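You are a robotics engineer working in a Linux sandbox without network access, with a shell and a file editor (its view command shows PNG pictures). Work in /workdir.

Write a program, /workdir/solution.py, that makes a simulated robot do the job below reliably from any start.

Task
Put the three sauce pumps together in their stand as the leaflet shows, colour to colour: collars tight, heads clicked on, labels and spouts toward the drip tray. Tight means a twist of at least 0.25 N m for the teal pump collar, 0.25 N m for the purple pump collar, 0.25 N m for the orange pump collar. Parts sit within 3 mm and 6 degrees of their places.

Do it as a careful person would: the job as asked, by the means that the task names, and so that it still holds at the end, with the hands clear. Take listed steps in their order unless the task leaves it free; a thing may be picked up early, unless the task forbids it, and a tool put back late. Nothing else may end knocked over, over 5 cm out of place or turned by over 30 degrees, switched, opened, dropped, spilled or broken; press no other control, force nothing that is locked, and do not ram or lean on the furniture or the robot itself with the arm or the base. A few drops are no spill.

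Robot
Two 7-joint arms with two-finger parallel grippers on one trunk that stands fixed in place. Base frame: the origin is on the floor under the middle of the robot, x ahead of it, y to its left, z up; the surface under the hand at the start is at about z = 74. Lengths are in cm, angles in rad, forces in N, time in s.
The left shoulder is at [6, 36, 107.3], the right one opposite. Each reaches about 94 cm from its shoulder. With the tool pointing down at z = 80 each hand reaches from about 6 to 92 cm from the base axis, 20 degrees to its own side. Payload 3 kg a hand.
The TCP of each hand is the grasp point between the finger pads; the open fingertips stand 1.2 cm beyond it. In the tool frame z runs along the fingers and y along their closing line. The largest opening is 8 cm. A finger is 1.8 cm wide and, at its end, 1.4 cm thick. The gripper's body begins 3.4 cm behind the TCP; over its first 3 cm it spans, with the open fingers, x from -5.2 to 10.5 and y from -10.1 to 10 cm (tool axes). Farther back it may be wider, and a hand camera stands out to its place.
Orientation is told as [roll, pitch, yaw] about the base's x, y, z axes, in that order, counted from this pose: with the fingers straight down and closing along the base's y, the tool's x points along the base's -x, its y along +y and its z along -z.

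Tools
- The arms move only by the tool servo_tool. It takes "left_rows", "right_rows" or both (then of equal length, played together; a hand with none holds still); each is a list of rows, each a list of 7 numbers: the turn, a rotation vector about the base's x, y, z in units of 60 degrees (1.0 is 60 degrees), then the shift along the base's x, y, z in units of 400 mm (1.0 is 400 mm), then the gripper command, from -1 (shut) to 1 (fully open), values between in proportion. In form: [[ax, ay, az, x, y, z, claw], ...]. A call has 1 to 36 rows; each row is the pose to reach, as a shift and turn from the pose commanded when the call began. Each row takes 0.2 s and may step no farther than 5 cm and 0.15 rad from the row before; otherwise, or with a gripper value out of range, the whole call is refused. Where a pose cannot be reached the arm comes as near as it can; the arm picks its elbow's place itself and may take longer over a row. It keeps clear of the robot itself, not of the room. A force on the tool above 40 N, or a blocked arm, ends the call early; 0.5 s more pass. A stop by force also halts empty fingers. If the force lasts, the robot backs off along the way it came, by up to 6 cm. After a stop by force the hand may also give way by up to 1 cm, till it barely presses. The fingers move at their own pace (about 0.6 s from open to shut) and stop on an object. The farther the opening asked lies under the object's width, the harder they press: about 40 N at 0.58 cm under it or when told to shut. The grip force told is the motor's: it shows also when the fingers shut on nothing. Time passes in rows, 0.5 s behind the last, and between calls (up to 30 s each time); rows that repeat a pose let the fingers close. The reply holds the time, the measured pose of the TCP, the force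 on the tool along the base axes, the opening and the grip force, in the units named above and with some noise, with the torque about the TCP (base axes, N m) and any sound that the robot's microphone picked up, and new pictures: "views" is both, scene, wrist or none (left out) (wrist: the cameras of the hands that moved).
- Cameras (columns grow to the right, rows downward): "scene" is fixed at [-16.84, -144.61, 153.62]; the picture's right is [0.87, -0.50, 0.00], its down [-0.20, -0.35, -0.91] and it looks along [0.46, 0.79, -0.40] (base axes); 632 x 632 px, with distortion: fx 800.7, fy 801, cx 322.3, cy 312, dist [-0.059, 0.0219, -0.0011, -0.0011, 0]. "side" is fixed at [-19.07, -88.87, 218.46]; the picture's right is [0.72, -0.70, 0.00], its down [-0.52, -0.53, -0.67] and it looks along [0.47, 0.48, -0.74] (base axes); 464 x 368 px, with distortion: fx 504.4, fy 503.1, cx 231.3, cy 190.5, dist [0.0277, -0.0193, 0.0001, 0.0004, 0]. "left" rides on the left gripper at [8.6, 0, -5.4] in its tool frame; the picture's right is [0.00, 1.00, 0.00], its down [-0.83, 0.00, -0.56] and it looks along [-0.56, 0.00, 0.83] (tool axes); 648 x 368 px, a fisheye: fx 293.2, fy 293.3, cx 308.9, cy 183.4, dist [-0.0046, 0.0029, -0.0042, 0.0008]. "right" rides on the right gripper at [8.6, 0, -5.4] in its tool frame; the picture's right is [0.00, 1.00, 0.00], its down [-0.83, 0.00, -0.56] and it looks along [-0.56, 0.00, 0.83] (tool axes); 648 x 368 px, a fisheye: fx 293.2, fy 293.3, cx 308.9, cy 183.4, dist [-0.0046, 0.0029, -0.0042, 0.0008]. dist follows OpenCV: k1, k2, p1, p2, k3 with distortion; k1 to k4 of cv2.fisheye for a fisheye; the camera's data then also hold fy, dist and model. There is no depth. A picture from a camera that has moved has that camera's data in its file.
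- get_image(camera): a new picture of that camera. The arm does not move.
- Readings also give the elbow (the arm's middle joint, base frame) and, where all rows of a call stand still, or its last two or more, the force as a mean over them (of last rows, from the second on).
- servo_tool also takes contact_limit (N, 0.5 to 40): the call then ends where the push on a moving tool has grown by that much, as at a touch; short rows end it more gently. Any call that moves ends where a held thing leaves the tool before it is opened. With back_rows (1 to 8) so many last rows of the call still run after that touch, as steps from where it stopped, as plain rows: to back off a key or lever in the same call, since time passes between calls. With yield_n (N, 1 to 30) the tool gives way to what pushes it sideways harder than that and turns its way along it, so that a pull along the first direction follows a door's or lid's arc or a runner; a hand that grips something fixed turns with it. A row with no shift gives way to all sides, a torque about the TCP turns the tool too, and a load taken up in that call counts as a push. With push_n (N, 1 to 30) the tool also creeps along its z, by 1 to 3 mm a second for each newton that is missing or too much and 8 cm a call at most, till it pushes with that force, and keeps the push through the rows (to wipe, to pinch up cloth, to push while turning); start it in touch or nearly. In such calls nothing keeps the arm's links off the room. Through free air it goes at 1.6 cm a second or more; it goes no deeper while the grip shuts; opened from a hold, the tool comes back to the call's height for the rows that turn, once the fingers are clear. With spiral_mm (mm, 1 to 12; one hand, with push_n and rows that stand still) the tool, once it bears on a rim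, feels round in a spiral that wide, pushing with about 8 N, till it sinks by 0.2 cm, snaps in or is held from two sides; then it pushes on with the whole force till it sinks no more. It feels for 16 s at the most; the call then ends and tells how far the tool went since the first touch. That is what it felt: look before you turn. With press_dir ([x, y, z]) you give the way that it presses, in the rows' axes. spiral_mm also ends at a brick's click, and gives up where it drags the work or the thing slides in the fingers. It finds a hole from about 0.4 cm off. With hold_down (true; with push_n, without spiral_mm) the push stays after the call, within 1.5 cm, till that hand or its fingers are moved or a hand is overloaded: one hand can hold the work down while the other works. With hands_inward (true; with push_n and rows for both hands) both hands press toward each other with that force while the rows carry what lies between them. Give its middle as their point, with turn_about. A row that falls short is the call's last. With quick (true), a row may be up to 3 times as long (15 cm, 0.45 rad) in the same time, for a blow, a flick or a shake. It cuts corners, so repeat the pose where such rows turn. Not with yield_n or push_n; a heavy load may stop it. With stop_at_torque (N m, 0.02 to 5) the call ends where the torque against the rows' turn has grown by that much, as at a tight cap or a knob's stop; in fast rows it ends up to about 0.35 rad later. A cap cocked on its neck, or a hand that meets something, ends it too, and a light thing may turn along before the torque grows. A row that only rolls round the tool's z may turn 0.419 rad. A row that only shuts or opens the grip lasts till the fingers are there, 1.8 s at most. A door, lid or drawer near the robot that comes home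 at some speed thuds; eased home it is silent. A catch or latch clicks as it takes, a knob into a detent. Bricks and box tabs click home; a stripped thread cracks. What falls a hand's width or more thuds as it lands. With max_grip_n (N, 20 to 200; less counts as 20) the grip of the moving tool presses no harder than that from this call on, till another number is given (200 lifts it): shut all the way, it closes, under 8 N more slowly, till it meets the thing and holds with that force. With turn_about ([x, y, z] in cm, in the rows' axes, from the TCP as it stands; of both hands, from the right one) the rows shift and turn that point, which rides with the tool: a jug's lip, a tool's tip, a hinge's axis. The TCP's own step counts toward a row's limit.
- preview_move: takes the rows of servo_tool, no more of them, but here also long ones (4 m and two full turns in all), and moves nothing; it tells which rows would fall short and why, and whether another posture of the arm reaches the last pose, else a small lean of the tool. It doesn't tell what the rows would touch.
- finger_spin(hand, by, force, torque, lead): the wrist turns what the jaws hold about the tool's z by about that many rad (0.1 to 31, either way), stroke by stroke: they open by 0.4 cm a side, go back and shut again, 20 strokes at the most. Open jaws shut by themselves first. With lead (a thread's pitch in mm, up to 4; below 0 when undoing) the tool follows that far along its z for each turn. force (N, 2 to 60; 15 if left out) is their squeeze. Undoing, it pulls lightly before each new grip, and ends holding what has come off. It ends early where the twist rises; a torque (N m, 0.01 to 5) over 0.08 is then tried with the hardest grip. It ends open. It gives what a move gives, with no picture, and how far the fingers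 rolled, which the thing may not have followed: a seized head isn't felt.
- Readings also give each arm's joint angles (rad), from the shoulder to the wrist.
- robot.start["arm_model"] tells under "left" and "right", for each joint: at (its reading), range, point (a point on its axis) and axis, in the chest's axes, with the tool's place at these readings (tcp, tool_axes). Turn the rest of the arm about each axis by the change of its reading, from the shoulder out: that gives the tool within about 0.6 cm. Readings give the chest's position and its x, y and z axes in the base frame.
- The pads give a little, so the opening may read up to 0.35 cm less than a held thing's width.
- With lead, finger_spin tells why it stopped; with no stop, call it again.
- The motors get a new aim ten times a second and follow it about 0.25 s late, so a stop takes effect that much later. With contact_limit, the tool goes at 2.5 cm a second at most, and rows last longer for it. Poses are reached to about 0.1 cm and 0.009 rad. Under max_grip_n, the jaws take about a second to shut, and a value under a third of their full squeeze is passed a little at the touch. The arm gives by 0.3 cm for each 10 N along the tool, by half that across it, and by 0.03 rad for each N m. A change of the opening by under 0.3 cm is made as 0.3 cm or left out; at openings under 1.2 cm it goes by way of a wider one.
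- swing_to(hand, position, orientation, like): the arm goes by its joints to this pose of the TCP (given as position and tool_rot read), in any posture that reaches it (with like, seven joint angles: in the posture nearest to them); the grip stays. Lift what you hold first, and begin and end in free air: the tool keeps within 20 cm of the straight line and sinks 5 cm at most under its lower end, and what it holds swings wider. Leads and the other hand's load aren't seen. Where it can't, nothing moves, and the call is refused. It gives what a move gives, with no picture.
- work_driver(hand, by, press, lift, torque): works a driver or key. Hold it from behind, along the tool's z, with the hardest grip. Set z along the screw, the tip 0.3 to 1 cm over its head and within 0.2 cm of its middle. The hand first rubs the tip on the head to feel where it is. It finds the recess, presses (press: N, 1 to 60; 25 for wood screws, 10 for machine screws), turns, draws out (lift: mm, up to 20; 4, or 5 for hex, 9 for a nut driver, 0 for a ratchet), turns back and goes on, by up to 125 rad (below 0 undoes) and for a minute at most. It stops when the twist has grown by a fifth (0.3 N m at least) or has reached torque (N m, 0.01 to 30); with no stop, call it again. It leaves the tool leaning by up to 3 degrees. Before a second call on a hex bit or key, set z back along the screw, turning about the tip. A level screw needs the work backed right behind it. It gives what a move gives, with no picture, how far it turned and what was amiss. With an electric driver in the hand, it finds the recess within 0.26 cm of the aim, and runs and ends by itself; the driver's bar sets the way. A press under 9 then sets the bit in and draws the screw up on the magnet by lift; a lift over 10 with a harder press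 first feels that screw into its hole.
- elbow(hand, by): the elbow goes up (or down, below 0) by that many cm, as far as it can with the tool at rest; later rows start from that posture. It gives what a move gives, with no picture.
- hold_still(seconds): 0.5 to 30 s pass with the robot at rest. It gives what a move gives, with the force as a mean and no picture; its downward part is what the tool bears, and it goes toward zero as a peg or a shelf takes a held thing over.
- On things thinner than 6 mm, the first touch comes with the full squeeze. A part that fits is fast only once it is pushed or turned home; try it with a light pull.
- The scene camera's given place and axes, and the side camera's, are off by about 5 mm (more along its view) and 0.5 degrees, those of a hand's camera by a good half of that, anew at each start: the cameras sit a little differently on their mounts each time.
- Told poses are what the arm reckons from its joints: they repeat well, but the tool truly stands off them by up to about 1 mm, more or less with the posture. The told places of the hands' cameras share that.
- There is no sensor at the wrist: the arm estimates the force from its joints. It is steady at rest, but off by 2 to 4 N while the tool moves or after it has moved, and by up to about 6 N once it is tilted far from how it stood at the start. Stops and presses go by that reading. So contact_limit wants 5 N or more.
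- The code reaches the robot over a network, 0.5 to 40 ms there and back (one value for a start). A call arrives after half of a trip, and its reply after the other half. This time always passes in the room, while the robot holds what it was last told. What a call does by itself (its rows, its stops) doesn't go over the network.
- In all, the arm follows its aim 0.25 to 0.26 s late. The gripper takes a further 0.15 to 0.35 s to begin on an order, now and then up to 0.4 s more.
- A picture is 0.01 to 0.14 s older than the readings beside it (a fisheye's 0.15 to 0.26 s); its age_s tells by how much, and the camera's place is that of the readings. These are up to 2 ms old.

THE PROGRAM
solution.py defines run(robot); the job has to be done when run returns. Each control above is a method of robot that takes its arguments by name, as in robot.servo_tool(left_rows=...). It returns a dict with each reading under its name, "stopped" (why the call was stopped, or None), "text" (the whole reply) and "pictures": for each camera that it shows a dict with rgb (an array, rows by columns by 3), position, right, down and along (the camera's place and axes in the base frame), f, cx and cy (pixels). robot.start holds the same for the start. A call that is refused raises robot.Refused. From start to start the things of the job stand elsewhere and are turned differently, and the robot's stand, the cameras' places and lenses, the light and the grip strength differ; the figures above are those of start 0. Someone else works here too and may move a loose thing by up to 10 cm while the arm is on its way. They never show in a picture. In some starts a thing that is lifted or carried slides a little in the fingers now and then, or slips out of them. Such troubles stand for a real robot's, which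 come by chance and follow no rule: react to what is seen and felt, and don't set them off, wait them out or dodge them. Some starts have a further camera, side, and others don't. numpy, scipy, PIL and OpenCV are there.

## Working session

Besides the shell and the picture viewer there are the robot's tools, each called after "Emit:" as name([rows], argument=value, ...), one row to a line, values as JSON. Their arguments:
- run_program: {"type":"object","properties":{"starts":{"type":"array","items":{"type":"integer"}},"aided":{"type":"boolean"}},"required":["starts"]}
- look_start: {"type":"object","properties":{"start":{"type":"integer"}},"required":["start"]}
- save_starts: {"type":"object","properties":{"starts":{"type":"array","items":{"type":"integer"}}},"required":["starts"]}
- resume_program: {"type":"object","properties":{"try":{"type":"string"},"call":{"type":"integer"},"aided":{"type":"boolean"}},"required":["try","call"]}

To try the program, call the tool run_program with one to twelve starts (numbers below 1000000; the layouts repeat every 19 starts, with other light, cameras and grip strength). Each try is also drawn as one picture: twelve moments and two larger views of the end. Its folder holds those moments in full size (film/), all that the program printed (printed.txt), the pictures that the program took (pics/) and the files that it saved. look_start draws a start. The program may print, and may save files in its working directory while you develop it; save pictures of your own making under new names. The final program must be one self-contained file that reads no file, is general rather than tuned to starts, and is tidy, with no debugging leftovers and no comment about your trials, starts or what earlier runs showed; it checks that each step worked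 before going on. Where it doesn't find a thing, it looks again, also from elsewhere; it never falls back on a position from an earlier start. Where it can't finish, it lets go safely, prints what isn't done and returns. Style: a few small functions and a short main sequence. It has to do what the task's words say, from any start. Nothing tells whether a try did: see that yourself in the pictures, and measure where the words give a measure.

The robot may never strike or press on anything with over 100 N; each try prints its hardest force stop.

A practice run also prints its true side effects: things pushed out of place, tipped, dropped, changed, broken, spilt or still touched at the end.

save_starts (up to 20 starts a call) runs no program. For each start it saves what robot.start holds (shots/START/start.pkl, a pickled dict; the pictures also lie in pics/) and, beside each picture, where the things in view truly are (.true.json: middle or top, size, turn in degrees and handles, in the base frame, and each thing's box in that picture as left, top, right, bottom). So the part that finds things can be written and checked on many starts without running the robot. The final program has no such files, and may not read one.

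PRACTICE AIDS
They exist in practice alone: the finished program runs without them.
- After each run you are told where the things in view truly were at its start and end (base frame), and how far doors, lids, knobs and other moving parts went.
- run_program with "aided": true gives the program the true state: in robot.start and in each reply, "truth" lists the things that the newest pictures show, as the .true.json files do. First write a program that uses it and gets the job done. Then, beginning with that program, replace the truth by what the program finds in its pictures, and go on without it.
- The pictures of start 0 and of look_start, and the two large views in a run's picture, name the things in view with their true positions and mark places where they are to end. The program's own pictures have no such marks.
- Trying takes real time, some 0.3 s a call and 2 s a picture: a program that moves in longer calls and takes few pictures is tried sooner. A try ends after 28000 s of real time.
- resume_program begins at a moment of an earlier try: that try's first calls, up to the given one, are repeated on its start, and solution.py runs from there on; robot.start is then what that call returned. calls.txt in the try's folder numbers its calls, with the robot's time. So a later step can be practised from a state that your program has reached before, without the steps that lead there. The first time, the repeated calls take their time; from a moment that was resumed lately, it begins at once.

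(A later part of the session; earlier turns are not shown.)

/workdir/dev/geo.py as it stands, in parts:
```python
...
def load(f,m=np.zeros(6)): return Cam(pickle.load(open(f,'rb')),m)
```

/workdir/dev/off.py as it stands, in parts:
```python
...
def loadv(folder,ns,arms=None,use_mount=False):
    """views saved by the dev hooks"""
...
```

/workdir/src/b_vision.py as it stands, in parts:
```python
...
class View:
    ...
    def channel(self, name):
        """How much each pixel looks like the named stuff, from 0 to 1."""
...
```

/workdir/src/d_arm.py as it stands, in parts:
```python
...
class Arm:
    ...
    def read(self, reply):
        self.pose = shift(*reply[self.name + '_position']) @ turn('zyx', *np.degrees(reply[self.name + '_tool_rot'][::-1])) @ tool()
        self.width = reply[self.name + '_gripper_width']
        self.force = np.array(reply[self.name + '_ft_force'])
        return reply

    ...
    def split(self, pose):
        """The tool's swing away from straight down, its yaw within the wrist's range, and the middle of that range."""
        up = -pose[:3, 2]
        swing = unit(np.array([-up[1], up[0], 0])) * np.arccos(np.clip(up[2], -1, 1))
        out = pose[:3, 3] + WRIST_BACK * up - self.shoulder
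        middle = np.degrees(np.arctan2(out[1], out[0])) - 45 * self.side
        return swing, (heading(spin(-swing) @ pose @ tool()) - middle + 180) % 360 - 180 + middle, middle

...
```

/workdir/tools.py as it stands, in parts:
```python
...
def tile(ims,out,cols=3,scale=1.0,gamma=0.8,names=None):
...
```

```bash
cd /workdir && cat src/g_steps.py dev/hooks.py dev/off.py
```

```text
# ---------------------------------------------------------------- handling

ENTRY = {'tray': 1.7, 'bottle': 2.0, 'tube': 8.8, 'collar': 5.4, 'head': 1.3}   # from first meeting the seat to sitting in it


def lower(arm, goal, limit, beyond=0.0, step=.3):
    """Go straight to the goal, or that far beyond it, till something pushes back; tell the height left."""
    end = shift(z=-beyond) @ goal
    stopped = arm.follow(arm.line(arm.pose, end, step), contact_limit=limit)
    log('   lower', round(arm.pose[2, 3] - goal[2, 3], 2), arm.force, stopped)
    return arm.pose[2, 3] - goal[2, 3]


def confirm(part, view):
    """Refit a loose part with one more picture, which has to show it about where it was."""
    looks = part.looks()
    fresh = fit(looks, part.pose, [view], spread([1, 1, .3], [3, 3, 15]))
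    score, moved = support(looks, fresh, [view]), offset(part.pose, fresh)
    log('   confirm', round(score, 2), moved * [1, 1, 1, 57, 57, 57])
    if score < FOUND[part.kind] * .7 or np.linalg.norm(moved[:3]) > 1:
        part.views = []
        raise Trouble(f'the {part} is not where it was')
    part.views = part.views[-6:] + [view]
    score, pose = refine(part, part.pose, part.views, reaches=(5, 3, 2, 2))
    part.pose = pose
    log('   refit', round(score, 2), err(part))


def take(scene, arm, part, grasp):
    scene.use(arm).opening = grasp.opening
    over = carry(part.pose, part.solid.corners)[:, 2].max() + 2.8 - (part.pose @ grasp.pose)[2, 3]
    for height in (over + 7, over):
        arm.travel(shift(z=height) @ part.pose @ grasp.pose)
        confirm(part, arm.look())
    goal = part.pose @ grasp.pose
    arm.move(shift(z=over) @ goal)
    if lower(arm, goal, 8, step=.45) > .35:
        part.views = []
        raise Trouble(f'the fingers met something over the {part}')
    arm.grip(0, 20 if part.kind == 'tube' else 45)
    log('   grip', arm.width, arm.force)
    part.views, part.grasp = [], grasp
    if not grasp.width - .45 < arm.width < grasp.width + .35:
        raise Trouble(f'the fingers missed the {part}')
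    arm.load, arm.hold = part, centred(inverse(arm.pose) @ part.pose, grasp)


def centred(hold, grasp):
    """The pose in the hand once the fingers have squared the part up between them."""
    error = offset(np.eye(4), hold @ grasp.pose) * [1, 0, 1, 0, 1, 0]
    return nudged(np.eye(4), error) @ inverse(grasp.pose)


def sight_load(arm, view):
    """Measure how the part sits in the hand."""
    part, at = arm.load, arm.pose
    looks = [(name, [piece if piece is LABEL else piece for piece in pieces]) for name, pieces in part.looks()]
    pose = fit(looks, at @ arm.hold, [view], spread([.3, .1, .3], [1, 4, 1]), pivot=at)
    log('   in hand', round(support(looks, pose, [view]), 2), offset(np.eye(4), inverse(at) @ pose @ inverse(arm.hold)) * [1, 1, 1, 57, 57, 57], 'was', err(part, at @ arm.hold), 'now', err(part, pose))
    arm.hold = inverse(at) @ pose


def sight_seat(scene, part, view):
    """Where the part has to go, as this picture shows it."""
    stand = scene.stand
    stand.pose = fit(stand.looks(), stand.pose, [view], spread([.2, .2, .03], [.05, .05, .5]), (5, 3, 2, 2))
    log('   stand', round(support(stand.looks(), stand.pose, [view]), 2), err(stand))
    stand.pose = shift(*stand.pose[:2, 3], TABLE) @ turn('z', heading(stand.pose))
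    seat = scene.seat(part)
    if part.kind in ('collar', 'head'):
        under = scene.part('tube' if part.kind == 'collar' else 'collar', part.colour)
        under.pose = fit(under.looks(), scene.seat(under), [view], spread([.15, .15, .03], .1), (5, 3, 2, 2))
        log('   under', round(support(under.looks(), under.pose, [view]), 2), err(under))
        seat[:2, 3] = under.pose[:2, 3]
    return seat


def let_go(arm):
    part, arm.load = arm.load, None
    part.pose = arm.pose @ arm.hold
    arm.grip(part.grasp.opening)
    arm.move(arm.lifted(shift(z=5) @ arm.pose), step=2.5)


def stage(scene, part, way):
    if not way:
        raise Trouble(f'no hand can get at the {part}')
    log('stage', part, way.arm.name, round(way.cost, 1), way.arm.split(part.pose @ way.grasp.pose)[:2], way.goal[:3, 3])
    arm = way.arm
    take(scene, arm, part, way.grasp)
    arm.travel(shift(z=2) @ way.goal @ inverse(arm.hold))
    sight_load(arm, arm.look())
    arm.move(shift(z=1) @ way.goal @ inverse(arm.hold))
    lower(arm, way.goal @ inverse(arm.hold), 6, .8, .2)
    let_go(arm)
    part.views = [arm.look()]
    confirm(part, part.views[0])


def insert(scene, arm, part, twist):
    """Bring the held part over its seat, and lower it in."""
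    entry, rest = ENTRY[part.kind], {'collar': .7, 'head': .87}.get(part.kind, 0)
    for attempt in range(3):
        arm.travel(shift(z=entry + 1.2) @ scene.seat(part) @ twist @ inverse(arm.hold))
        view = arm.look()
        sight_load(arm, view)
        goal = sight_seat(scene, part, view) @ twist @ inverse(arm.hold)
        arm.move(shift(z=entry + .7) @ goal)
        gap = lower(arm, shift(z=rest) @ goal, 6, .7)
        if gap > .25:
            arm.servo([arm.pose] * 2, push_n=9, spiral_mm=4, press_dir=[0, 0, -1])
            gap = lower(arm, shift(z=rest + arm.pose[2, 3] * 0 + goal[2, 3] - arm.pose[2, 3]) @ arm.pose, 6, .5)
        if gap <= .25:
            return goal
        arm.move(shift(z=entry + 1.2 - rest - gap) @ arm.pose, step=1.5)
    raise Trouble(f'the {part} does not go in')


def tighten(arm, part):
    for _ in range(3):
        reply = arm.read(arm.robot.finger_spin(hand=arm.name, by=20, force=20, torque=.45, lead=3.0))
        log('   spin', reply['stopped'], arm.pose[:3, 3])
        if 'torque asked for' in (reply['stopped'] or ''):
            return
    raise Trouble(f'the {part} does not come tight')


def click(arm, part, goal):
    reply = arm.servo(arm.line(arm.pose, shift(z=-.6) @ goal, .15), contact_limit=28)
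    log('   click', arm.pose[2, 3] - goal[2, 3], arm.force, reply['stopped'])
    arm.follow(arm.line(arm.pose, shift(z=.1) @ arm.pose, .3))


def seat(scene, part, way):
    log('seat', part, way.arm.name, round(way.cost, 1), way.arm.split(part.pose @ way.grasp.pose)[:2], way.arm.split(way.goal @ way.grasp.pose)[:2])
    arm, twist = way.arm, inverse(scene.seat(part)) @ way.goal
    take(scene, arm, part, way.grasp)
    goal = insert(scene, arm, part, twist)
    if part.kind == 'collar':
        tighten(arm, part)
    if part.kind == 'head':
        click(arm, part, goal)
    let_go(arm)
    view = arm.look()
    part.pose = fit(part.looks(), scene.seat(part) @ twist, [view], spread([.3, .3, .1], [2, 2, 8]))
    log('   seated', round(support(part.looks(), part.pose, [view]), 2), offset(scene.seat(part) @ twist, part.pose) * [1, 1, 1, 57, 57, 57], err(part))
    part.pose, part.views, part.seated = scene.seat(part), [view], True


def recover(arm):
    if arm.load:
        raise Trouble('giving up with a load')
    arm.grip(max(arm.opening, arm.width + 1.2, 2.4))
    arm.move(arm.lifted(arm.pose), step=2)


def deliver(scene, part):
    for attempt in range(6):
        try:
            if not part.views:
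                part.labelled = False
                scene.find(part)
            labelled = part.kind != 'bottle' or part.labelled or scene.identify(part)
            way = plan_seating(scene, part) if labelled else None
            detour = plan_staging(scene, part) if not way or way.cost > 5.5 else None
            if way and not (detour and detour.cost < way.cost - 1.5):
                return seat(scene, part, way)
            stage(scene, part, detour)
        except Trouble as trouble:
            log('TROUBLE', trouble)
            for arm in scene.arms:
                recover(arm)
    raise Trouble(f'the {part} is not in its place')


def clear_the_way(scene):
    """Collars and heads that the hand could not get at beside standing bottles are put aside first."""
    for part in scene.every('collar', 'head'):
        if part.views and hemmed_in(scene, part):
            try:
                stage(scene, part, plan_staging(scene, part))
            except Trouble as trouble:
                log('TROUBLE', trouble)
                for arm in scene.arms:
                    recover(arm)


def run(robot):
    _note(robot.start)
    scene = Scene(robot)
    scene.find_stand([View(robot.start['pictures'][arm.name], arm) for arm in scene.arms])
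    scene.leaflet.pose = scene.stand.pose
    scene.calibrate(scene.right)
    scene.scan(scene.every('collar', 'head', 'tube'), carry(scene.stand.pose, [0, -30, 0]), 22)
    scene.place_rack()
    scene.calibrate(scene.left)
    scene.scan(scene.every('bottle', 'tray'), carry(scene.stand.pose, [-2, 32, 0]), 26)
    deliver(scene, scene.every('tray')[0])
    clear_the_way(scene)
    for bottle in scene.every('bottle'):
        if bottle.views:
            scene.identify(bottle)
    for bottle in sorted(scene.every('bottle'), key=lambda bottle: POCKET_Y.get(bottle.colour, 99)):
        deliver(scene, bottle)
    for part in scene.every('tube', 'collar', 'head'):
        deliver(scene, part)
    for arm in scene.arms:
        arm.travel(arm.home)


# ---------------------------------------------------------------- DEV HOOKS
import pickle as _pk, time as _time, os as _os
np.set_printoptions(precision=2, suppress=True, linewidth=220)
DEV = dict(n=0, truth={}, t=0.0, calls=0)
_view_init = View.__init__
def _init(self, picture, arm):
    _view_init(self, picture, arm)
    DEV['n'] += 1; self.n = DEV['n']
    p = {k: v for k, v in picture.items() if k != 'rgb'}
    p.update(p=arm.pose[:3, 3].copy(), R=arm.pose[:3, :3].copy(), width=arm.width, hand=arm.name, mount=arm.mount.copy(), t=DEV['t'],
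             truth=DEV.get('last'), load=str(arm.load) if arm.load else None, hold=arm.hold)
    p['png'] = cv2.imencode('.png', np.asarray(picture['rgb']))[1]
    _os.makedirs('v', exist_ok=True)
    _pk.dump(p, open(f'v/{self.n:03d}.pkl', 'wb'))
View.__init__ = _init
def _note(reply):
    if reply.get('truth'):
        DEV['last'] = reply['truth']
        DEV['truth'].update({t['name']: t for t in reply['truth']})
def _look(self):
    reply = self.robot.get_image(camera=self.name); _note(reply); DEV['calls'] += 1
    return View(reply['pictures'][self.name], self)
Arm.look = _look
_read = Arm.read
def _read2(self, reply):
    _read(self, reply); DEV['t'] = reply['time']; DEV['calls'] += 1
    notes = [l[:200] for l in reply['text'].split('\n') if not l.startswith(('time', 'left_', 'right_', 'chest')) and 'joints allow' not in l and 'stops so far' not in l]
    if notes or DEV.get('verbose'):
        print(f"      [{DEV['calls'] - 2} t={reply['time']:.0f} {self.name} p={self.pose[:3, 3]} w={self.width} F={self.force}]", notes)
    return reply
Arm.read = _read2
NAMES = {'bottle': '{} tasting bottle', 'collar': '{} pump collar', 'head': '{} pump head', 'tube': '{} pump tube', 'tray': 'steel drip tray', 'stand': 'pump stand'}
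MID = {'bottle': [0, 0, 5.4], 'collar': [0, 0, 1], 'head': [-2.35, 0, 1.3], 'tube': [0, 0, -2.4], 'tray': [0, 0, .8], 'stand': [0, 0, 1.5]}
def truth_pose(thing):
    t = DEV['truth'].get(NAMES[thing.kind].format(thing.colour))
    if t: return shift(*t['centre']) @ turn('z', t['yaw'] + 90) @ shift(*-np.array(MID[thing.kind]))
def err(thing, pose=None):
    pose = thing.pose if pose is None else pose
    t = DEV['truth'].get(NAMES[thing.kind].format(thing.colour))
    s = f"{carry(pose, MID[thing.kind])} yaw {heading(pose):.1f} tilt {tilt(pose):.1f}"
    if t:
        per = {'tray': 180, 'head': 360, 'bottle': 360, 'stand': 360}.get(thing.kind)
        dy = (heading(pose) - t['yaw'] - 90 + per / 2) % per - per / 2 if per else 0
        s += f" ERR {carry(pose, MID[thing.kind]) - t['centre']} yaw {dy:.1f} truetilt {t['tilt']}"
    return s
def log(*a):
    print(f"{DEV['t']:6.1f} c{DEV['calls'] - 2} v{DEV['n']}", *a, flush=True)
import pickle,sys,time,glob
for f in sorted(glob.glob('/workdir/src/[abc]_*.py')): exec(compile(open(f).read(),f,'exec'))
sys.path.insert(0,'/workdir'); from tools import tile
np.set_printoptions(precision=2,suppress=True,linewidth=220)
class FakeArm:
    def __init__(s): s.mount=np.eye(4)
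def mkview(p,arm):
    arm.pose=shift(*p['p']); arm.pose[:3,:3]=p['R']; arm.width=p['width']
    v=View(p,arm); v.tag=p.get('tag'); return v
def survey(s):
    P=pickle.load(open(f'/workdir/data/survey{s}.pkl','rb'))
    arms={'left':FakeArm(),'right':FakeArm()}
    T={}
    for p in P:
        for t in p['truth']: T[t['name']]=t
    return [mkview(p,arms[p['hand']]) for p in P],arms,T
NAMES={'bottle':'{} tasting bottle','collar':'{} pump collar','head':'{} pump head','tube':'{} pump tube','tray':'steel drip tray','stand':'pump stand'}
MID={'bottle':[0,0,5.4],'collar':[0,0,1],'head':[-2.35,0,1.3],'tube':[0,0,-2.4],'tray':[0,0,.8],'stand':[0,0,1.5]}
def true_pose(T,kind,colour=None):
    t=T[NAMES[kind].format(colour)]
    return shift(*t['centre'])@turn('z',t['yaw']+90)@shift(*-np.array(MID[kind])), t['tilt']
def draw(v,items,base=None,scale=2):
    im=v.rgb if base is None else cv2.cvtColor((v.channel(base)*255).astype(np.uint8),cv2.COLOR_GRAY2RGB)
    im=cv2.resize(im,None,fx=scale,fy=scale,interpolation=cv2.INTER_CUBIC)
    for looks,pose in items:
        P,N,d,w=edges(looks,pose,v,3)
        for uv,dd,ww in zip(v.project(P),d,w):
            cv2.circle(im,tuple(((uv+.5)*scale-.5).round().astype(int)),1,(0,255,0) if abs(dd)<1.5 and ww>.25 else (255,0,0),-1)
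    return im
def loadv(folder,ns,arms=None,use_mount=False):
    """views saved by the dev hooks"""
    arms=arms or {'left':FakeArm(),'right':FakeArm()}; V=[]
    for n in ns:
        p=pickle.load(open(f'{folder}/v/{n:03d}.pkl','rb')); p['rgb']=cv2.imdecode(p['png'],1)
        v=mkview(p,arms[p['hand']]); v.n=n; v.p=p; v.T={t['name']:t for t in (p['truth'] or [])}; V.append(v)
        if use_mount: v.arm.mount=p['mount']
    return V,arms
```

```bash
cd /workdir && ls runs/015_start43 runs/015_start43/film; cat tools.py; ls start0/pics; cat runs/015_start43/printed.txt | cut -c1-230 | head -70
```

```text
runs/015_start43:
calls.txt
film
film.png
pics
printed.txt
solution.py
v

runs/015_start43/film:
00_0s.png
01_28s.png
02_59s.png
03_85s.png
04_119s.png
05_159s.png
06_222s.png
07_289s.png
08_366s.png
09_457s.png
10_634s.png
11_871s.png
import cv2, sys, numpy as np
def crop(path, box, scale, out, gamma=1.0):
    im=cv2.imread(path)
    x0,y0,x1,y1=box
    c=im[y0:y1,x0:x1]
    c=cv2.resize(c,None,fx=scale,fy=scale,interpolation=cv2.INTER_CUBIC)
    if gamma!=1: c=(255*(c/255.)**gamma).astype(np.uint8)
    cv2.imwrite(out,c)
if __name__=='__main__':
    a=sys.argv
    crop(a[1],[int(v) for v in a[2:6]],float(a[6]),a[7],float(a[8]) if len(a)>8 else 1)
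def sheet(files, out, cols=2, scale=1.0, gamma=0.75, flip=False, box=None):
    import pickle,os
    ims=[]
    for f in files:
        im = pickle.load(open(f,'rb'))['rgb'][...,::-1] if f.endswith('pkl') else cv2.imread(f)
        if box: im=im[box[1]:box[3],box[0]:box[2]]
        if flip: im=im[::-1,::-1]
        im=cv2.resize(np.ascontiguousarray(im),None,fx=scale,fy=scale,interpolation=cv2.INTER_CUBIC)
        im=(255*(im/255.)**gamma).astype(np.uint8)
        cv2.putText(im,os.path.basename(f)[:-4],(5,18),0,0.6,(0,255,255),2); ims.append(im)
    while len(ims)%cols: ims.append(ims[0]*0)
    cv2.imwrite(out,np.vstack([np.hstack(ims[i:i+cols]) for i in range(0,len(ims),cols)]))
def tile(ims,out,cols=3,scale=1.0,gamma=0.8,names=None):
    o=[]
    for k,im in enumerate(ims):
        im=np.ascontiguousarray(im[...,::-1]) if im.ndim==3 else cv2.cvtColor(im,cv2.COLOR_GRAY2BGR)
        if scale!=1: im=cv2.resize(im,None,fx=scale,fy=scale,interpolation=cv2.INTER_CUBIC if scale>1 else cv2.INTER_AREA)
        im=(255*(im/255.)**gamma).astype(np.uint8)
        if names: cv2.putText(im,str(names[k]),(5,16),0,0.5,(0,255,255),1)
        o.append(im)
    h=max(i.shape[0] for i in o); w=max(i.shape[1] for i in o)
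    o=[np.pad(i,((0,h-i.shape[0]+2),(0,w-i.shape[1]+2),(0,0))) for i in o]
    while len(o)%cols: o.append(o[0]*0)
    cv2.imwrite(out,np.vstack([np.hstack(o[i:i+cols]) for i in range(0,len(o),cols)]))
000_left.json
000_left.png
000_right.json
000_right.png
000_scene.json
000_scene.png
000_side.json
000_side.png
   0.0 c0 v2 stand 0.75 [66.92 -3.97 75.5 ] yaw -0.2 tilt 0.0 ERR [-0.08  0.03  0.  ] yaw -0.2 truetilt 0
  18.6 c9 v6 calibrated right [67.03 -3.86 75.5 ] yaw 0.2 tilt 0.0 ERR [0.03 0.14 0.  ] yaw 0.2 truetilt 0 [-0.    0.14  0.08 -0.24  0.03  0.04] 0.9411637531710842
  35.6 c19 v11 scan orange collar 0.94 [ 66.64 -21.85  76.2 ] yaw -78.3 tilt 0.0 ERR [0.04 0.25 0.  ] yaw 0.0 truetilt 0
  35.6 c19 v11 scan purple collar 0.95 [ 68.14 -43.57  76.2 ] yaw 39.7 tilt 0.0 ERR [0.14 0.13 0.  ] yaw 0.0 truetilt 0
  35.6 c19 v11 scan teal collar 0.91 [ 69.91 -33.84  76.2 ] yaw 3.8 tilt 0.0 ERR [0.11 0.16 0.  ] yaw 0.0 truetilt 0
  35.6 c19 v11 scan orange head 0.83 [ 70.35 -27.67  76.5 ] yaw 176.7 tilt 0.0 ERR [ 0.05  0.13 -0.  ] yaw -0.3 truetilt 0
  35.6 c19 v11 scan purple head 0.95 [ 59.63 -33.94  76.5 ] yaw -153.4 tilt 0.0 ERR [ 0.13  0.06 -0.  ] yaw 0.6 truetilt 0
  35.6 c19 v11 scan teal head 0.96 [ 59.  -26.1  76.5] yaw 0.4 tilt 0.0 ERR [ 0.1  0.1 -0. ] yaw 0.4 truetilt 0
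  35.6 c19 v11 scan orange tube 0.58 [ 77.86 -33.83  82.8 ] yaw -25.4 tilt 0.0 ERR [0.06 0.17 0.  ] yaw 0.0 truetilt 0
  35.6 c19 v11 scan purple tube 0.81 [ 77.87 -26.    82.8 ] yaw -154.1 tilt 0.0 ERR [0.07 0.2  0.  ] yaw 0.0 truetilt 0
  35.6 c19 v11 scan teal tube 0.83 [ 77.92 -41.64  82.8 ] yaw 163.2 tilt 0.0 ERR [0.12 0.16 0.  ] yaw 0.0 truetilt 0
  62.4 c28 v15 calibrated left [67.13 -4.   75.5 ] yaw -0.2 tilt 0.0 ERR [0.13 0.   0.  ] yaw -0.2 truetilt 0 [-0.14  0.01  0.23 -0.27  0.09  0.1 ] 0.9239386449907766
  79.6 c38 v20 scan bottle 0.79 [79.28 29.28 80.6 ] yaw -22.7 tilt 0.0
  79.6 c38 v20 scan bottle 0.39 [39.05 49.58 84.27] yaw 104.4 tilt 98.0
  96.3 c46 v24   near bottle 0.28 [34.54 58.29 86.83] yaw 34.0 tilt 105.4
  96.3 c46 v24 scan bottle 0.39 [39.05 49.58 84.27] yaw 104.4 tilt 98.0
 110.8 c54 v28   near bottle 0.24 [31.75 58.01 84.77] yaw 3.5 tilt 3.1
 110.8 c54 v28 scan tray 0.69 [58.36 30.6  76.  ] yaw 177.6 tilt 0.0 ERR [0.16 0.1  0.  ] yaw -0.4 truetilt 0
 110.8 c54 v28 seat tray left 3.3 (array([0., 0., 0.]), np.float64(-92.37634703172228)) (array([-0.,  0.,  0.]), np.float64(-90.23965412149948))
 121.0 c57 v29    confirm 0.87 [ 0.26 -0.1   0.45 -2.17 -7.05  0.25]
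 121.0 c57 v29    refit 0.68 [58.31 30.6  76.  ] yaw 177.8 tilt 0.0 ERR [0.11 0.1  0.  ] yaw -0.2 truetilt 0
 122.4 c59 v30    confirm 0.71 [ 0.31 -0.65  0.49 -1.32 -8.39 -0.03]
 122.4 c59 v30    refit 0.68 [58.29 30.59 76.  ] yaw 177.9 tilt 0.0 ERR [ 0.09  0.09 -0.  ] yaw -0.1 truetilt 0
 125.4 c61 v30    lower 0.04 [-0.2  1.3 -1.4] None
 126.3 c62 v30    grip 0.26 [-0.3  1.6 -1.5]
 131.2 c64 v31    in hand 0.63 [ 0.   -0.08 -0.15  0.65 -0.18  0.04] was [63.52 -4.   78.63] yaw 179.3 tilt 0.1 ERR [0.12 0.1  0.03] yaw 0.3 truetilt 0 now [63.43 -4.   78.75] yaw 179.3 tilt 0.8 ERR [0.03 0.1  0.15] yaw 0.3 trueti
 131.2 c64 v31    stand 0.77 [67.08 -4.06 75.55] yaw -0.1 tilt 0.0 ERR [ 0.08 -0.06  0.05] yaw -0.1 truetilt 0
      [66 t=135 left p=[61.39 -4.12 76.95] w=0.26 F=[ 1.2  1.5 -1.5]] ["stopped in row 11 (left hand): the force on the tool changed by as much as was asked; the commanded pose now lies on the row's line, as far along as the tool 
 135.1 c66 v31    lower 0.18 [ 1.2  1.5 -1.5] stopped in row 11 (left hand): the force on the tool changed by as much as was asked; the commanded pose now lies on the row's line, as far along as the tool got
 138.5 c69 v32    seated 0.59 [ 0.02  0.02  0.02  0.29 -1.4  -0.22] [63.53 -4.07 75.82] yaw 179.7 tilt 1.4 ERR [0.03 0.03 0.02] yaw -0.3 truetilt 0
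 138.5 c69 v32 label teal 0.75
 138.5 c69 v32 seat teal bottle left 2.3 (array([-0., -0.,  0.]), np.float64(-112.70536899799079)) (array([-0., -0.,  0.]), np.float64(-0.1064478093304615))
 145.8 c71 v33    confirm 0.82 [-0.04  0.06  0.07  0.25 -0.16 -1.49]
 145.8 c71 v33    refit 0.81 [79.3  29.28 80.6 ] yaw -113.7 tilt 0.0 ERR [ 0.1  -0.02  0.  ] yaw -0.7 truetilt 0
 147.2 c73 v34    confirm 0.72 [-0.03  0.09  0.01  0.92 -0.19  0.1 ]
 147.2 c73 v34    refit 0.79 [79.3 29.3 80.6] yaw -113.7 tilt 0.0 ERR [0.1 0.  0. ] yaw -0.7 truetilt 0
 151.6 c75 v34    lower -0.02 [-0.3  1.4 -1.2] None
 153.2 c76 v34    grip 5.19 [-0.3  1.5 -1.3]
 159.3 c78 v35    in hand 0.8 [-0.2   0.01  0.11  0.03 -0.89  0.1 ] was [70.25  4.41 83.63] yaw -0.1 tilt 0.3 ERR [ 0.05 -0.09  0.03] yaw -0.1 truetilt 0 now [70.49  4.42 83.52] yaw -0.2 tilt 0.9 ERR [ 0.29 -0.08 -0.08] yaw -0.2 t
 159.3 c78 v35    stand 0.81 [67.2  -3.96 75.49] yaw 0.2 tilt 0.0 ERR [ 0.2   0.04 -0.01] yaw 0.2 truetilt 0
      [80 t=162 left p=[70.21  4.5  84.57] w=5.19 F=[ 1.3  1.7 -3.2]] ["stopped in row 6 (left hand): the force on the tool changed by as much as was asked; the commanded pose now lies on the row's line, as far along as the tool g
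 162.2 c80 v35    lower 1.57 [ 1.3  1.7 -3.2] stopped in row 6 (left hand): the force on the tool changed by as much as was asked; the commanded pose now lies on the row's line, as far along as the tool got
      [81 t=180 left p=[70.23  4.5  82.87] w=5.19 F=[ 0.7 -0.3  4. ]] ['the left tool went since the first touch: [0.03, -0.02, -0.05]']
      [82 t=182 left p=[70.23  4.5  82.87] w=5.19 F=[ 0.9  1.1 -0.1]] ["stopped in row 2 (left hand): the force on the tool changed by as much as was asked; the commanded pose now lies on the row's line, as far along as the tool g
 181.6 c82 v35    lower -0.13 [ 0.9  1.1 -0.1] stopped in row 2 (left hand): the force on the tool changed by as much as was asked; the commanded pose now lies on the row's line, as far along as the tool got
 184.6 c85 v36    seated 0.7 [ 0.1  -0.03  0.07 -0.29 -1.7  -1.02] [70.22  4.55 80.46] yaw -0.8 tilt 1.7 ERR [ 0.12 -0.05  0.06] yaw -0.8 truetilt 0
 206.8 c96 v41 scan bottle 0.78 [65.74 19.   80.74] yaw -71.2 tilt 1.5
 234.4 c107 v45 label purple 0.81
 234.4 c107 v45 seat purple bottle left 3.0 (array([-0., -0.,  0.]), np.float64(-73.59274258694549)) (array([ 0., -0.,  0.]), np.float64(0.1763853572729488))
 240.9 c109 v46    confirm 0.84 [ 0.18 -0.03  0.01 -0.21 -1.22  0.22]
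 240.9 c109 v46    refit 0.74 [65.93 18.82 80.72] yaw -73.5 tilt 0.9 ERR [0.13 0.02 0.12] yaw -0.5 truetilt 0
 242.3 c111 v47    confirm 0.75 [ 0.08 -0.04 -0.05 -0.38 -0.11  0.5 ]
 242.3 c111 v47    refit 0.73 [65.94 18.81 80.74] yaw -73.3 tilt 0.8 ERR [0.14 0.01 0.14] yaw -0.3 truetilt 0
 246.7 c113 v47    lower 0.01 [-0.5  0.6 -1.2] None
 248.4 c114 v47    grip 5.19 [-0.2  1.4 -1.9]
 253.4 c116 v48    in hand 0.84 [-0.2   0.01  0.15 -0.34 -0.24 -0.3 ] was [70.35 -3.9  83.6 ] yaw 0.0 tilt 0.5 ERR [ 0.05 -0.1   0.1 ] yaw 0.0 truetilt 1 now [70.57 -3.88 83.44] yaw 0.3 tilt 0.8 ERR [ 0.27 -0.08 -0.06] yaw 0.3 tru
 253.4 c116 v48    stand 0.78 [67.12 -4.   75.5 ] yaw 0.3 tilt 0.0 ERR [0.12 0.   0.  ] yaw 0.3 truetilt 0
      [118 t=256 left p=[70.08 -4.02 84.74] w=5.19 F=[ 1.8  0.9 -2.9]] ["stopped in row 6 (left hand): the force on the tool changed by as much as was asked; the commanded pose now lies on the row's line, as far along as the tool 
 256.4 c118 v48    lower 1.68 [ 1.8  0.9 -2.9] stopped in row 6 (left hand): the force on the tool changed by as much as was asked; the commanded pose now lies on the row's line, as far along as the tool got
      [119 t=275 left p=[69.88 -3.98 83.07] w=5.19 F=[ 1.3 -0.8  5.3]] ['the left tool went since the first touch: [-0.19, 0.06, 0.01]']
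      [120 t=276 left p=[69.88 -3.99 83.06] w=5.19 F=[ 3.3 -0.2 -0.4]] ["stopped in row 2 (left hand): the force on the tool changed by as much as was asked; the commanded pose now lies on the row's line, as far along as the tool 
 275.9 c120 v48    lower 0.0 [ 3.3 -0.2 -0.4] stopped in row 2 (left hand): the force on the tool changed by as much as was asked; the commanded pose now lies on the row's line, as far along as the tool got
 279.3 c123 v49    seated 0.72 [ 0.16 -0.03  0.06  0.02 -1.59  0.38] [70.24 -4.01 80.46] yaw 0.6 tilt 1.6 ERR [ 0.14 -0.01  0.06] yaw -0.4 truetilt 0
 301.9 c134 v54 scan bottle 0.76 [75.92 17.45 80.6 ] yaw 84.6 tilt 0.0
 326.2 c144 v58 label orange 0.7
 326.2 c144 v58 seat orange bottle left 5.0 (array([-0.16,  0.02,  0.  ]), np.float64(-97.88707422215225)) (array([ 0.  , -0.17,  0.  ]), np.float64(0.26441449689338015))
 331.1 c146 v59    confirm 0.63 [ 0.27 -0.07 -0.07 -1.25 -1.36  1.4 ]
 331.1 c146 v59    refit 0.64 [76.07 17.19 80.77] yaw -97.9 tilt 0.3 ERR [ 0.07 -0.01  0.17] yaw -1.9 truetilt 0
 332.6 c148 v60    confirm 0.73 [ 0.24  0.06 -0.03  0.12 -2.16  1.64]
 332.6 c148 v60    refit 0.64 [76.09 17.18 80.6 ] yaw -97.1 tilt 0.0 ERR [ 0.09 -0.02  0.  ] yaw -1.1 truetilt 0
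```

View /workdir/start0/pics/000_scene.png

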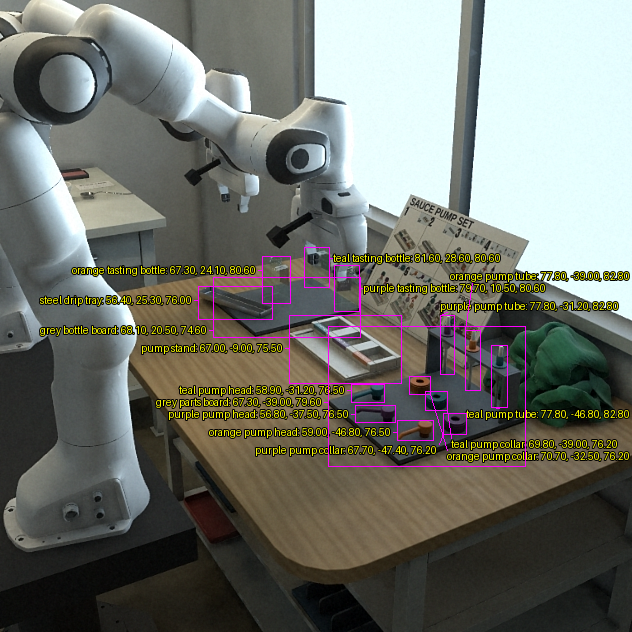

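```bash
cd /workdir && cat runs/015_start43/printed.txt | cut -c1-200 | sed -n '70,400p' | grep -v -e confirm -e refit -e "stopped in row [0-9]* (.* hand): the force on the tool changed by as much as was asked; the commanded pose now lies on the row's line, as far along as the tool *\S*$" | cut -c1-190 | tail -75
```

```text
 631.0 c253 v89 seat purple collar right 2.7 (array([ 0., -0.,  0.]), np.float64(61.31321800274495)) (array([ 0., -0.,  0.]), np.float64(45.28734443332226))
 638.2 c259 v91    lower -0.01 [-1.2  0.4 -0.5] None
 639.9 c260 v91    grip 3.9 [-0.8  0.4 -0.1]
 643.8 c262 v92    in hand 0.8 [-0.04  0.03 -0.02 -0.16  0.59 -0.03] was [70.03 -3.86 92.02] yaw 45.3 tilt 0.3 ERR [-0.07  0.04  0.02] yaw 0.0 truetilt 0 now [70.02 -3.81 92.04] yaw 45.3 til
 643.8 c262 v92    stand 0.69 [66.95 -3.9  75.49] yaw 0.2 tilt 0.0 ERR [-0.05  0.1  -0.01] yaw 0.2 truetilt 0
 643.8 c262 v92    under 0.71 [70.01 -3.87 83.4 ] yaw 0.2 tilt 0.0 ERR [ 0.01  0.13 -0.  ] yaw 0.0 truetilt 0
      [264 t=650 right p=[70.07 -3.91 87.5 ] w=3.9 F=[-0.9  0.5  0.7]] ["stopped in row 21 (right hand): the force on the tool changed by as much as was asked; the commanded pose now lies on
 649.8 c264 v92    lower 0.03 [-0.9  0.5  0.7] stopped in row 21 (right hand): the force on the tool changed by as much as was asked; the commanded pose now lies on the row's line, as far al
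      [265 t=723 right p=[69.93 -3.77 86.8 ] w=5.92 F=[-0.8  0.8  0.2]] ['fingers rolled: 16.074', 'strokes: 8', 'stopped: the twist at the wrist rose to the torque asked for']
 722.8 c265 v92    spin the twist at the wrist rose to the torque asked for [69.93 -3.77 86.8 ]
 725.5 c268 v93    seated 0.84 [ 0.01 -0.02 -0.03  0.05 -0.1   0.18] [70.07 -3.89 85.37] yaw 45.4 tilt 0.1 ERR [-0.03  0.11 -0.03] yaw 0.0 truetilt 0
 725.5 c268 v93 seat teal collar right 3.5 (array([0., 0., 0.]), np.float64(3.7520330890379654)) (array([ 0., -0.,  0.]), np.float64(45.22930899972383))
 733.6 c274 v95    lower 0.04 [-0.7  1.6  1. ] None
 735.2 c275 v95    grip 3.89 [-0.8  1.5  0.4]
 740.1 c277 v96    in hand 0.77 [-0.1   0.04 -0.04 -0.04  0.59 -0.02] was [70.    4.6  91.96] yaw 45.3 tilt 0.1 ERR [-0.1   0.   -0.04] yaw 0.0 truetilt 0 now [70.04  4.69 91.99] yaw 45.3 ti
 740.1 c277 v96    stand 0.66 [66.98 -3.89 75.49] yaw 0.2 tilt 0.0 ERR [-0.02  0.11 -0.01] yaw 0.2 truetilt 0
 740.1 c277 v96    under 0.7 [70.11  4.53 83.4 ] yaw 0.2 tilt 0.0 ERR [ 0.01  0.13 -0.  ] yaw 0.0 truetilt 0
      [279 t=746 right p=[70.09  4.57 87.98] w=3.89 F=[-0.8  1.1 -0.1]] ["stopped in row 19 (right hand): the force on the tool changed by as much as was asked; the commanded pose now lies o
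 745.7 c279 v96    lower 0.49 [-0.8  1.1 -0.1] stopped in row 19 (right hand): the force on the tool changed by as much as was asked; the commanded pose now lies on the row's line, as far al
      [280 t=763 right p=[70.01  4.56 87.38] w=3.86 F=[ 0.4  2.2 10.1]] ['the right tool went since the first touch: [-0.15, 0.01, -0.13]']
 764.0 c281 v96    lower -0.14 [ 1.8  2.  12.7] None
      [282 t=838 right p=[69.83  4.57 87.  ] w=5.92 F=[ 0.2  1.4 -0.2]] ['fingers rolled: 15.795', 'strokes: 8', 'stopped: the twist at the wrist rose to the torque asked for']
 838.1 c282 v96    spin the twist at the wrist rose to the torque asked for [69.83  4.57 87.  ]
 840.8 c285 v97    seated 0.81 [ 0.01  0.02 -0.02 -0.26 -0.15  0.82] [70.03  4.64 85.38] yaw 46.0 tilt 0.3 ERR [-0.07  0.14 -0.02] yaw 0.0 truetilt 0
 840.8 c285 v97 seat orange head right 2.6 (array([0., 0., 0.]), np.float64(-18.307234826299727)) (array([0., 0., 0.]), np.float64(165.21318863694137))
 850.3 c291 v99    lower -0.02 [-0.3  1.4  0. ] None
 851.4 c292 v99    grip 2.48 [-0.4  0.5  0.5]
 859.2 c295 v100    in hand 0.75 [-0.09 -0.02  0.15 -0.25 -2.01  0.67] was [ 67.7  -12.39  92.25] yaw 0.5 tilt 0.2 ERR [-0.    0.01 -0.15] yaw 1.5 truetilt 3 now [ 67.58 -12.31  92.19] yaw -
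 859.2 c295 v100    stand 0.67 [66.88 -3.85 75.5 ] yaw 0.6 tilt 0.0 ERR [-0.12  0.15 -0.  ] yaw 0.6 truetilt 0
 859.2 c295 v100    under 0.81 [ 70.04 -12.34  85.39] yaw 0.6 tilt 0.0 ERR [-0.06  0.16 -0.01] yaw 0.0 truetilt 0
      [297 t=863 right p=[ 70.11 -12.36  91.5 ] w=2.48 F=[ 0.3  0.  -1.3]] ["stopped in row 7 (right hand): the force on the tool changed by as much as was asked; the commanded pose now lies
 862.7 c297 v100    lower -0.37 [ 0.3  0.  -1.3] stopped in row 7 (right hand): the force on the tool changed by as much as was asked; the commanded pose now lies on the row's line, as far a
 864.8 c298 v100    click 0.28885994784810975 [-3.9  0.3 13.6] None
 869.0 c301 v100 TROUBLE right arm: the arm fell short
Traceback (most recent call last):
  File "solution.py", line 1036, in deliver
    return seat(scene, part, way)
  File "solution.py", line 1012, in seat
    let_go(arm)
    ~~~~~~^^^^^
  File "solution.py", line 951, in let_go
    arm.move(arm.lifted(shift(z=5) @ arm.pose), step=2.5)
    ~~~~~~~~^^^^^^^^^^^^^^^^^^^^^^^^^^^^^^^^^^^^^^^^^^^^^
  File "solution.py", line 640, in move
    raise Trouble(f'{self.name} arm: {stopped}')
<run_path>.Trouble: right arm: the arm fell short

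During handling of the above exception, another exception occurred:

Traceback (most recent call last):
  File "solution.py", line 1075, in run
    deliver(scene, part)
    ~~~~~~~^^^^^^^^^^^^^
  File "solution.py", line 1041, in deliver
    recover(arm)
    ~~~~~~~^^^^^
  File "solution.py", line 1022, in recover
    arm.grip(max(arm.opening, arm.width + 1.2, 2.4))
    ~~~~~~~~^^^^^^^^^^^^^^^^^^^^^^^^^^^^^^^^^^^^^^^^
  File "solution.py", line 658, in grip
    self.servo([self.pose], max_grip_n=force)
    ~~~~~~~~~~^^^^^^^^^^^^^^^^^^^^^^^^^^^^^^^
  File "solution.py", line 616, in servo
    return self.read(self.robot.servo_tool(**{self.name + '_rows': rows}, views='none', **options))
                     ~~~~~~~~~~~~~~~~~~~~~^^^^^^^^^^^^^^^^^^^^^^^^^^^^^^^^^^^^^^^^^^^^^^^^^^^^^^^^
Refused: 1.2475 is not a number from -1 to 1
```

```bash
cd /workdir && python - <<'E'
import pickle
for n in range(19):
    T=pickle.load(open(f'data/truth{n}.pkl','rb'))
    T=T if isinstance(T,dict) else {t['name']:t for t in T}
    s=T['pump stand']['centre']
    out=[]
    for k in ['steel drip tray']+[c+' tasting bottle' for c in ('orange','purple','teal')]:
        t=T[k]; c=t['centre']; out.append(f"{k[:4]}({c[0]-s[0]:.0f},{c[1]-s[1]:.0f},{c[2]:.1f},t{t['tilt']})")
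    print(n,s[:2],*out)
for n in range(19):
    T=pickle.load(open(f'data/truth{n}.pkl','rb'))
    T=T if isinstance(T,dict) else {t['name']:t for t in T}
    s=T['pump stand']['centre']
    out=[]
    for k in [c+' pump '+p for p in ('collar','head') for c in ('orange','purple','teal')]:
        t=T[k]; c=t['centre']; out.append(f"{k[0]}{k.split()[-1][0]}({c[0]-s[0]:.0f},{c[1]-s[1]:.0f},{c[2]:.1f},t{t['tilt']})")
    print(n,*out)
print(T.keys()); print(T['grey bottle board'],T['grey parts board'])
E
```

```text
0 [67.0, -9.0] stee(-11,34,76.0,t0) oran(0,33,80.6,t0) purp(13,20,80.6,t0) teal(15,38,80.6,t0)
1 [67.0, 6.0] stee(-14,24,76.0,t0) oran(0,38,80.6,t0) purp(10,30,80.6,t0) teal(13,38,80.6,t0)
2 [67.0, 6.0] stee(-15,30,75.9,t9) oran(13,33,80.6,t0) purp(3,28,80.6,t0) teal(13,24,80.6,t0)
3 [72.0, -4.0] stee(-8,30,76.0,t0) oran(2,50,76.6,t90) purp(1,20,80.6,t0) teal(13,36,80.6,t0)
4 [67.0, 1.0] stee(-15,26,75.9,t15) oran(0,42,80.6,t0) purp(13,39,80.6,t0) teal(3,22,80.6,t0)
5 [67.0, -4.0] stee(-9,34,76.0,t0) oran(9,21,80.6,t0) purp(-1,23,80.6,t0) teal(12,33,80.6,t0)
6 [67.0, -4.0] stee(-12,36,76.0,t0) oran(12,50,76.6,t90) purp(-1,29,80.6,t0) teal(10,21,80.6,t0)
7 [67.0, -4.0] stee(-14,36,76.0,t6) oran(14,39,80.6,t0) purp(1,50,76.6,t90) teal(5,14,79.1,t62)
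8 [67.0, 6.0] stee(-13,28,76.0,t0) oran(2,39,80.6,t0) purp(10,20,80.6,t0) teal(2,21,80.6,t0)
9 [67.0, 6.0] stee(-12,29,76.0,t0) oran(10,39,80.6,t0) purp(0,40,80.6,t0) teal(5,26,80.6,t0)
10 [72.0, 1.0] stee(-8,34,76.0,t0) oran(-1,40,80.6,t0) purp(7,24,80.6,t0) teal(8,41,80.6,t0)
11 [72.0, -4.0] stee(-14,30,76.0,t0) oran(14,29,80.6,t0) purp(-5,19,80.6,t0) teal(4,31,80.6,t0)
12 [67.0, 1.0] stee(-13,29,76.0,t0) oran(-3,40,80.6,t0) purp(10,29,80.6,t0) teal(8,41,80.6,t0)
13 [67.0, 1.0] stee(-14,32,76.0,t0) oran(4,35,80.6,t0) purp(1,17,80.6,t0) teal(12,32,80.6,t0)
14 [67.0, -9.0] stee(-13,28,76.0,t0) oran(14,39,80.6,t0) purp(12,21,80.6,t0) teal(2,38,80.6,t0)
15 [67.0, 6.0] stee(-12,32,76.0,t0) oran(4,41,80.6,t0) purp(10,22,80.6,t0) teal(2,31,80.6,t0)
16 [67.0, 6.0] stee(-13,26,76.0,t0) oran(6,41,80.6,t0) purp(4,31,80.6,t0) teal(14,32,80.6,t0)
17 [67.0, 6.0] stee(-6,33,76.0,t0) oran(14,27,80.6,t0) purp(2,26,80.6,t0) teal(13,36,80.6,t0)
18 [67.0, 6.0] stee(-10,33,76.0,t0) oran(12,37,80.6,t0) purp(-2,20,80.6,t0) teal(12,27,80.6,t0)
0 oc(4,-24,76.2,t0) pc(1,-38,76.2,t0) tc(3,-30,76.2,t0) oh(-8,-38,76.5,t0) ph(-10,-28,76.5,t0) th(-8,-22,76.5,t0)
1 oc(5,-17,75.9,t31) pc(4,-38,76.2,t0) tc(3,-30,76.2,t0) oh(-8,-38,76.5,t0) ph(-6,-28,76.5,t0) th(-8,-22,76.5,t0)
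2 oc(2,-17,75.8,t28) pc(3,-38,76.2,t0) tc(5,-30,76.2,t0) oh(-6,-38,76.5,t0) ph(-5,-29,76.5,t0) th(-5,-22,76.5,t0)
3 oc(1,-17,76.0,t38) pc(-6,-43,75.7,t25) tc(1,-41,76.2,t0) oh(-8,-38,76.5,t0) ph(-7,-29,76.5,t0) th(3,-28,76.5,t0)
4 oc(-2,-17,76.0,t35) pc(6,-36,76.2,t0) tc(4,-21,76.2,t0) oh(-8,-38,76.5,t0) ph(-7,-29,76.5,t0) th(-2,-43,76.5,t0)
5 oc(-0,-18,76.2,t0) pc(1,-40,76.2,t0) tc(3,-30,76.2,t0) oh(3,-24,76.5,t0) ph(-8,-30,76.5,t0) th(-8,-22,76.5,t0)
6 oc(5,-17,76.0,t39) pc(3,-38,76.2,t0) tc(-0,-30,76.2,t0) oh(-6,-38,76.5,t0) ph(-8,-30,76.5,t0) th(-4,-15,74.9,t92)
7 oc(-0,-22,76.2,t0) pc(3,-40,76.2,t0) tc(2,-33,76.2,t0) oh(-8,-38,76.5,t0) ph(-7,-30,76.5,t0) th(-8,-22,76.5,t0)
8 oc(1,-17,75.9,t33) pc(-0,-38,76.2,t0) tc(1,-26,76.2,t0) oh(-8,-38,76.5,t0) ph(-8,-30,76.5,t0) th(-6,-20,76.5,t0)
9 oc(3,-23,76.2,t0) pc(4,-41,76.2,t0) tc(0,-35,76.2,t0) oh(-8,-38,76.5,t0) ph(-8,-31,76.5,t0) th(-3,-18,75.3,t0)
10 oc(2,-17,75.8,t27) pc(0,-39,76.2,t0) tc(3,-32,76.2,t0) oh(-8,-38,76.5,t0) ph(-8,-31,76.5,t0) th(-5,-23,76.5,t0)
11 oc(2,-22,76.2,t0) pc(0,-38,76.2,t0) tc(3,-30,76.2,t0) oh(-8,-38,76.5,t0) ph(-8,-30,76.5,t0) th(-7,-22,76.5,t0)
12 oc(-4,-17,75.8,t27) pc(1,-43,75.9,t34) tc(6,-29,76.2,t0) oh(-8,-38,76.5,t0) ph(-8,-30,76.5,t0) th(-8,-22,76.5,t0)
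13 oc(0,-17,75.8,t27) pc(5,-38,76.2,t0) tc(5,-31,76.2,t0) oh(-6,-38,76.5,t0) ph(-8,-30,76.5,t0) th(-8,-22,76.5,t0)
14 oc(0,-20,76.2,t0) pc(-0,-41,76.2,t0) tc(5,-31,76.2,t0) oh(-8,-38,76.5,t0) ph(-8,-31,76.5,t0) th(-8,-22,76.5,t0)
15 oc(2,-19,76.2,t0) pc(3,-38,76.2,t0) tc(-1,-28,76.2,t0) oh(-5,-43,76.5,t0) ph(-7,-26,76.5,t0) th(-6,-19,76.5,t0)
16 oc(3,-17,76.2,t0) pc(3,-40,75.8,t26) tc(-0,-28,76.2,t0) oh(-4,-37,76.5,t0) ph(-8,-27,76.5,t0) th(-5,-18,76.5,t0)
17 oc(4,-20,76.2,t0) pc(1,-38,76.2,t0) tc(2,-29,76.2,t0) oh(-8,-38,76.5,t0) ph(-8,-30,76.5,t0) th(-8,-22,76.5,t0)
18 oc(2,-21,76.2,t0) pc(3,-38,76.2,t0) tc(3,-30,76.2,t0) oh(-8,-38,76.5,t0) ph(-8,-30,76.5,t0) th(-8,-22,76.5,t0)
dict_keys(['teal tasting bottle', 'teal pump tube', 'purple tasting bottle', 'purple pump tube', 'orange tasting bottle', 'orange pump tube', 'steel drip tray', 'teal pump collar', 'teal pump head', 'purple pump collar', 'purple pump head', 'orange pump collar', 'orange pump head', 'grey parts board', 'pump stand', 'green staff t-shirt', 'grey bottle board', 'pump leaflet', 'checked tea towel'])
{'name': 'grey bottle board', 'centre': [68.0, 34.8, 74.6], 'size': [24.0, 29.0, 1.2], 'yaw': -91.0, 'tilt': 0, 'foot_top_z': [74.0, 75.2]} {'name': 'grey parts board', 'centre': [67.3, -24.0, 79.6], 'size': [24.0, 29.0, 11.2], 'yaw': -90.0, 'tilt': 0, 'foot_top_z': [74.0, 85.2]}
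```

```bash
cd /workdir && export OMP_NUM_THREADS=1 OPENBLAS_NUM_THREADS=1 && mkdir -p tmp && cat > dev/t7.py <<'E'
exec(open('/workdir/dev/off.py').read())
V,arms=loadv('runs/014_start41',range(16,21),use_mount=True)
V2,arms=loadv('runs/015_start43',range(16,21),use_mount=True)
tile([v.rgb for v in V[:3]]+[(v.channel('glass')*255).astype(np.uint8) for v in V[:3]]+[v.rgb for v in V2[2:]]+[(v.channel('glass')*255).astype(np.uint8) for v in V2[2:]],'tmp/a.png',3,.8)
E
python dev/t7.py; cat dev/t3.py
```

```text
exec(open('/workdir/dev/off.py').read())
kinds=sys.argv[1].split(','); starts=eval(sys.argv[2]) if len(sys.argv)>2 else range(19)
for s in starts:
    V,arms,T=survey(s); S,_=true_pose(T,'stand')
    st=Thing('stand',pose=S)
    e=[offset(S,calibrate(st,arms[n],vs)) for n,vs in (('right',V[4:8]),('left',V[8:12]))]
    o=S[:3,3]; t=time.time(); out=[]
    others=[st,Thing('leaflet',pose=S)]
    for kind in kinds:
        if kind in('tray','bottle'): vs=V[12:17]; lo,hi=o+[-28,5,0],o+[22,58,13.5 if kind=='bottle' else 4.5]
        else: vs=V[0:5]; lo,hi=o+[-20,-50,0 if kind!='tube' else 9],o+[16,-10,6 if kind!='tube' else 15]
        for c in (COLOURS if kind!='tray' else [None]):
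            th=Thing(kind,c); sc,p=search(th,vs,lo,hi,others)
            th.pose=p; others.append(th)
            if kind=='bottle':
                c=min(COLOURS,key=lambda c:np.linalg.norm(carry(p,MID[kind])-T[NAMES[kind].format(c)]['centre']))
            tp,tl=true_pose(T,kind,c)
            d=carry(p,MID[kind])-carry(tp,MID[kind]); per={'bottle':90,'tray':180,'head':360}.get(kind)
            dy=((heading(p)-heading(tp)+per/2)%per-per/2) if per and tl<20 else 0
            if np.linalg.norm(d)>.3 or abs(tilt(p)-tl)>3 or abs(dy)>3 or sc<.5 or len(sys.argv)>3: out.append(f"{kind[0]}{(c or ' ')[0]} {sc:.2f} {d} y{dy:.1f} t{tilt(p):.0f}/{tl}"+(' !!!' if np.linalg.norm(d)>.35 or abs(tilt(p)-tl)>5 else ''))
    print(s,' | '.join(out),round(time.time()-t,1))
```

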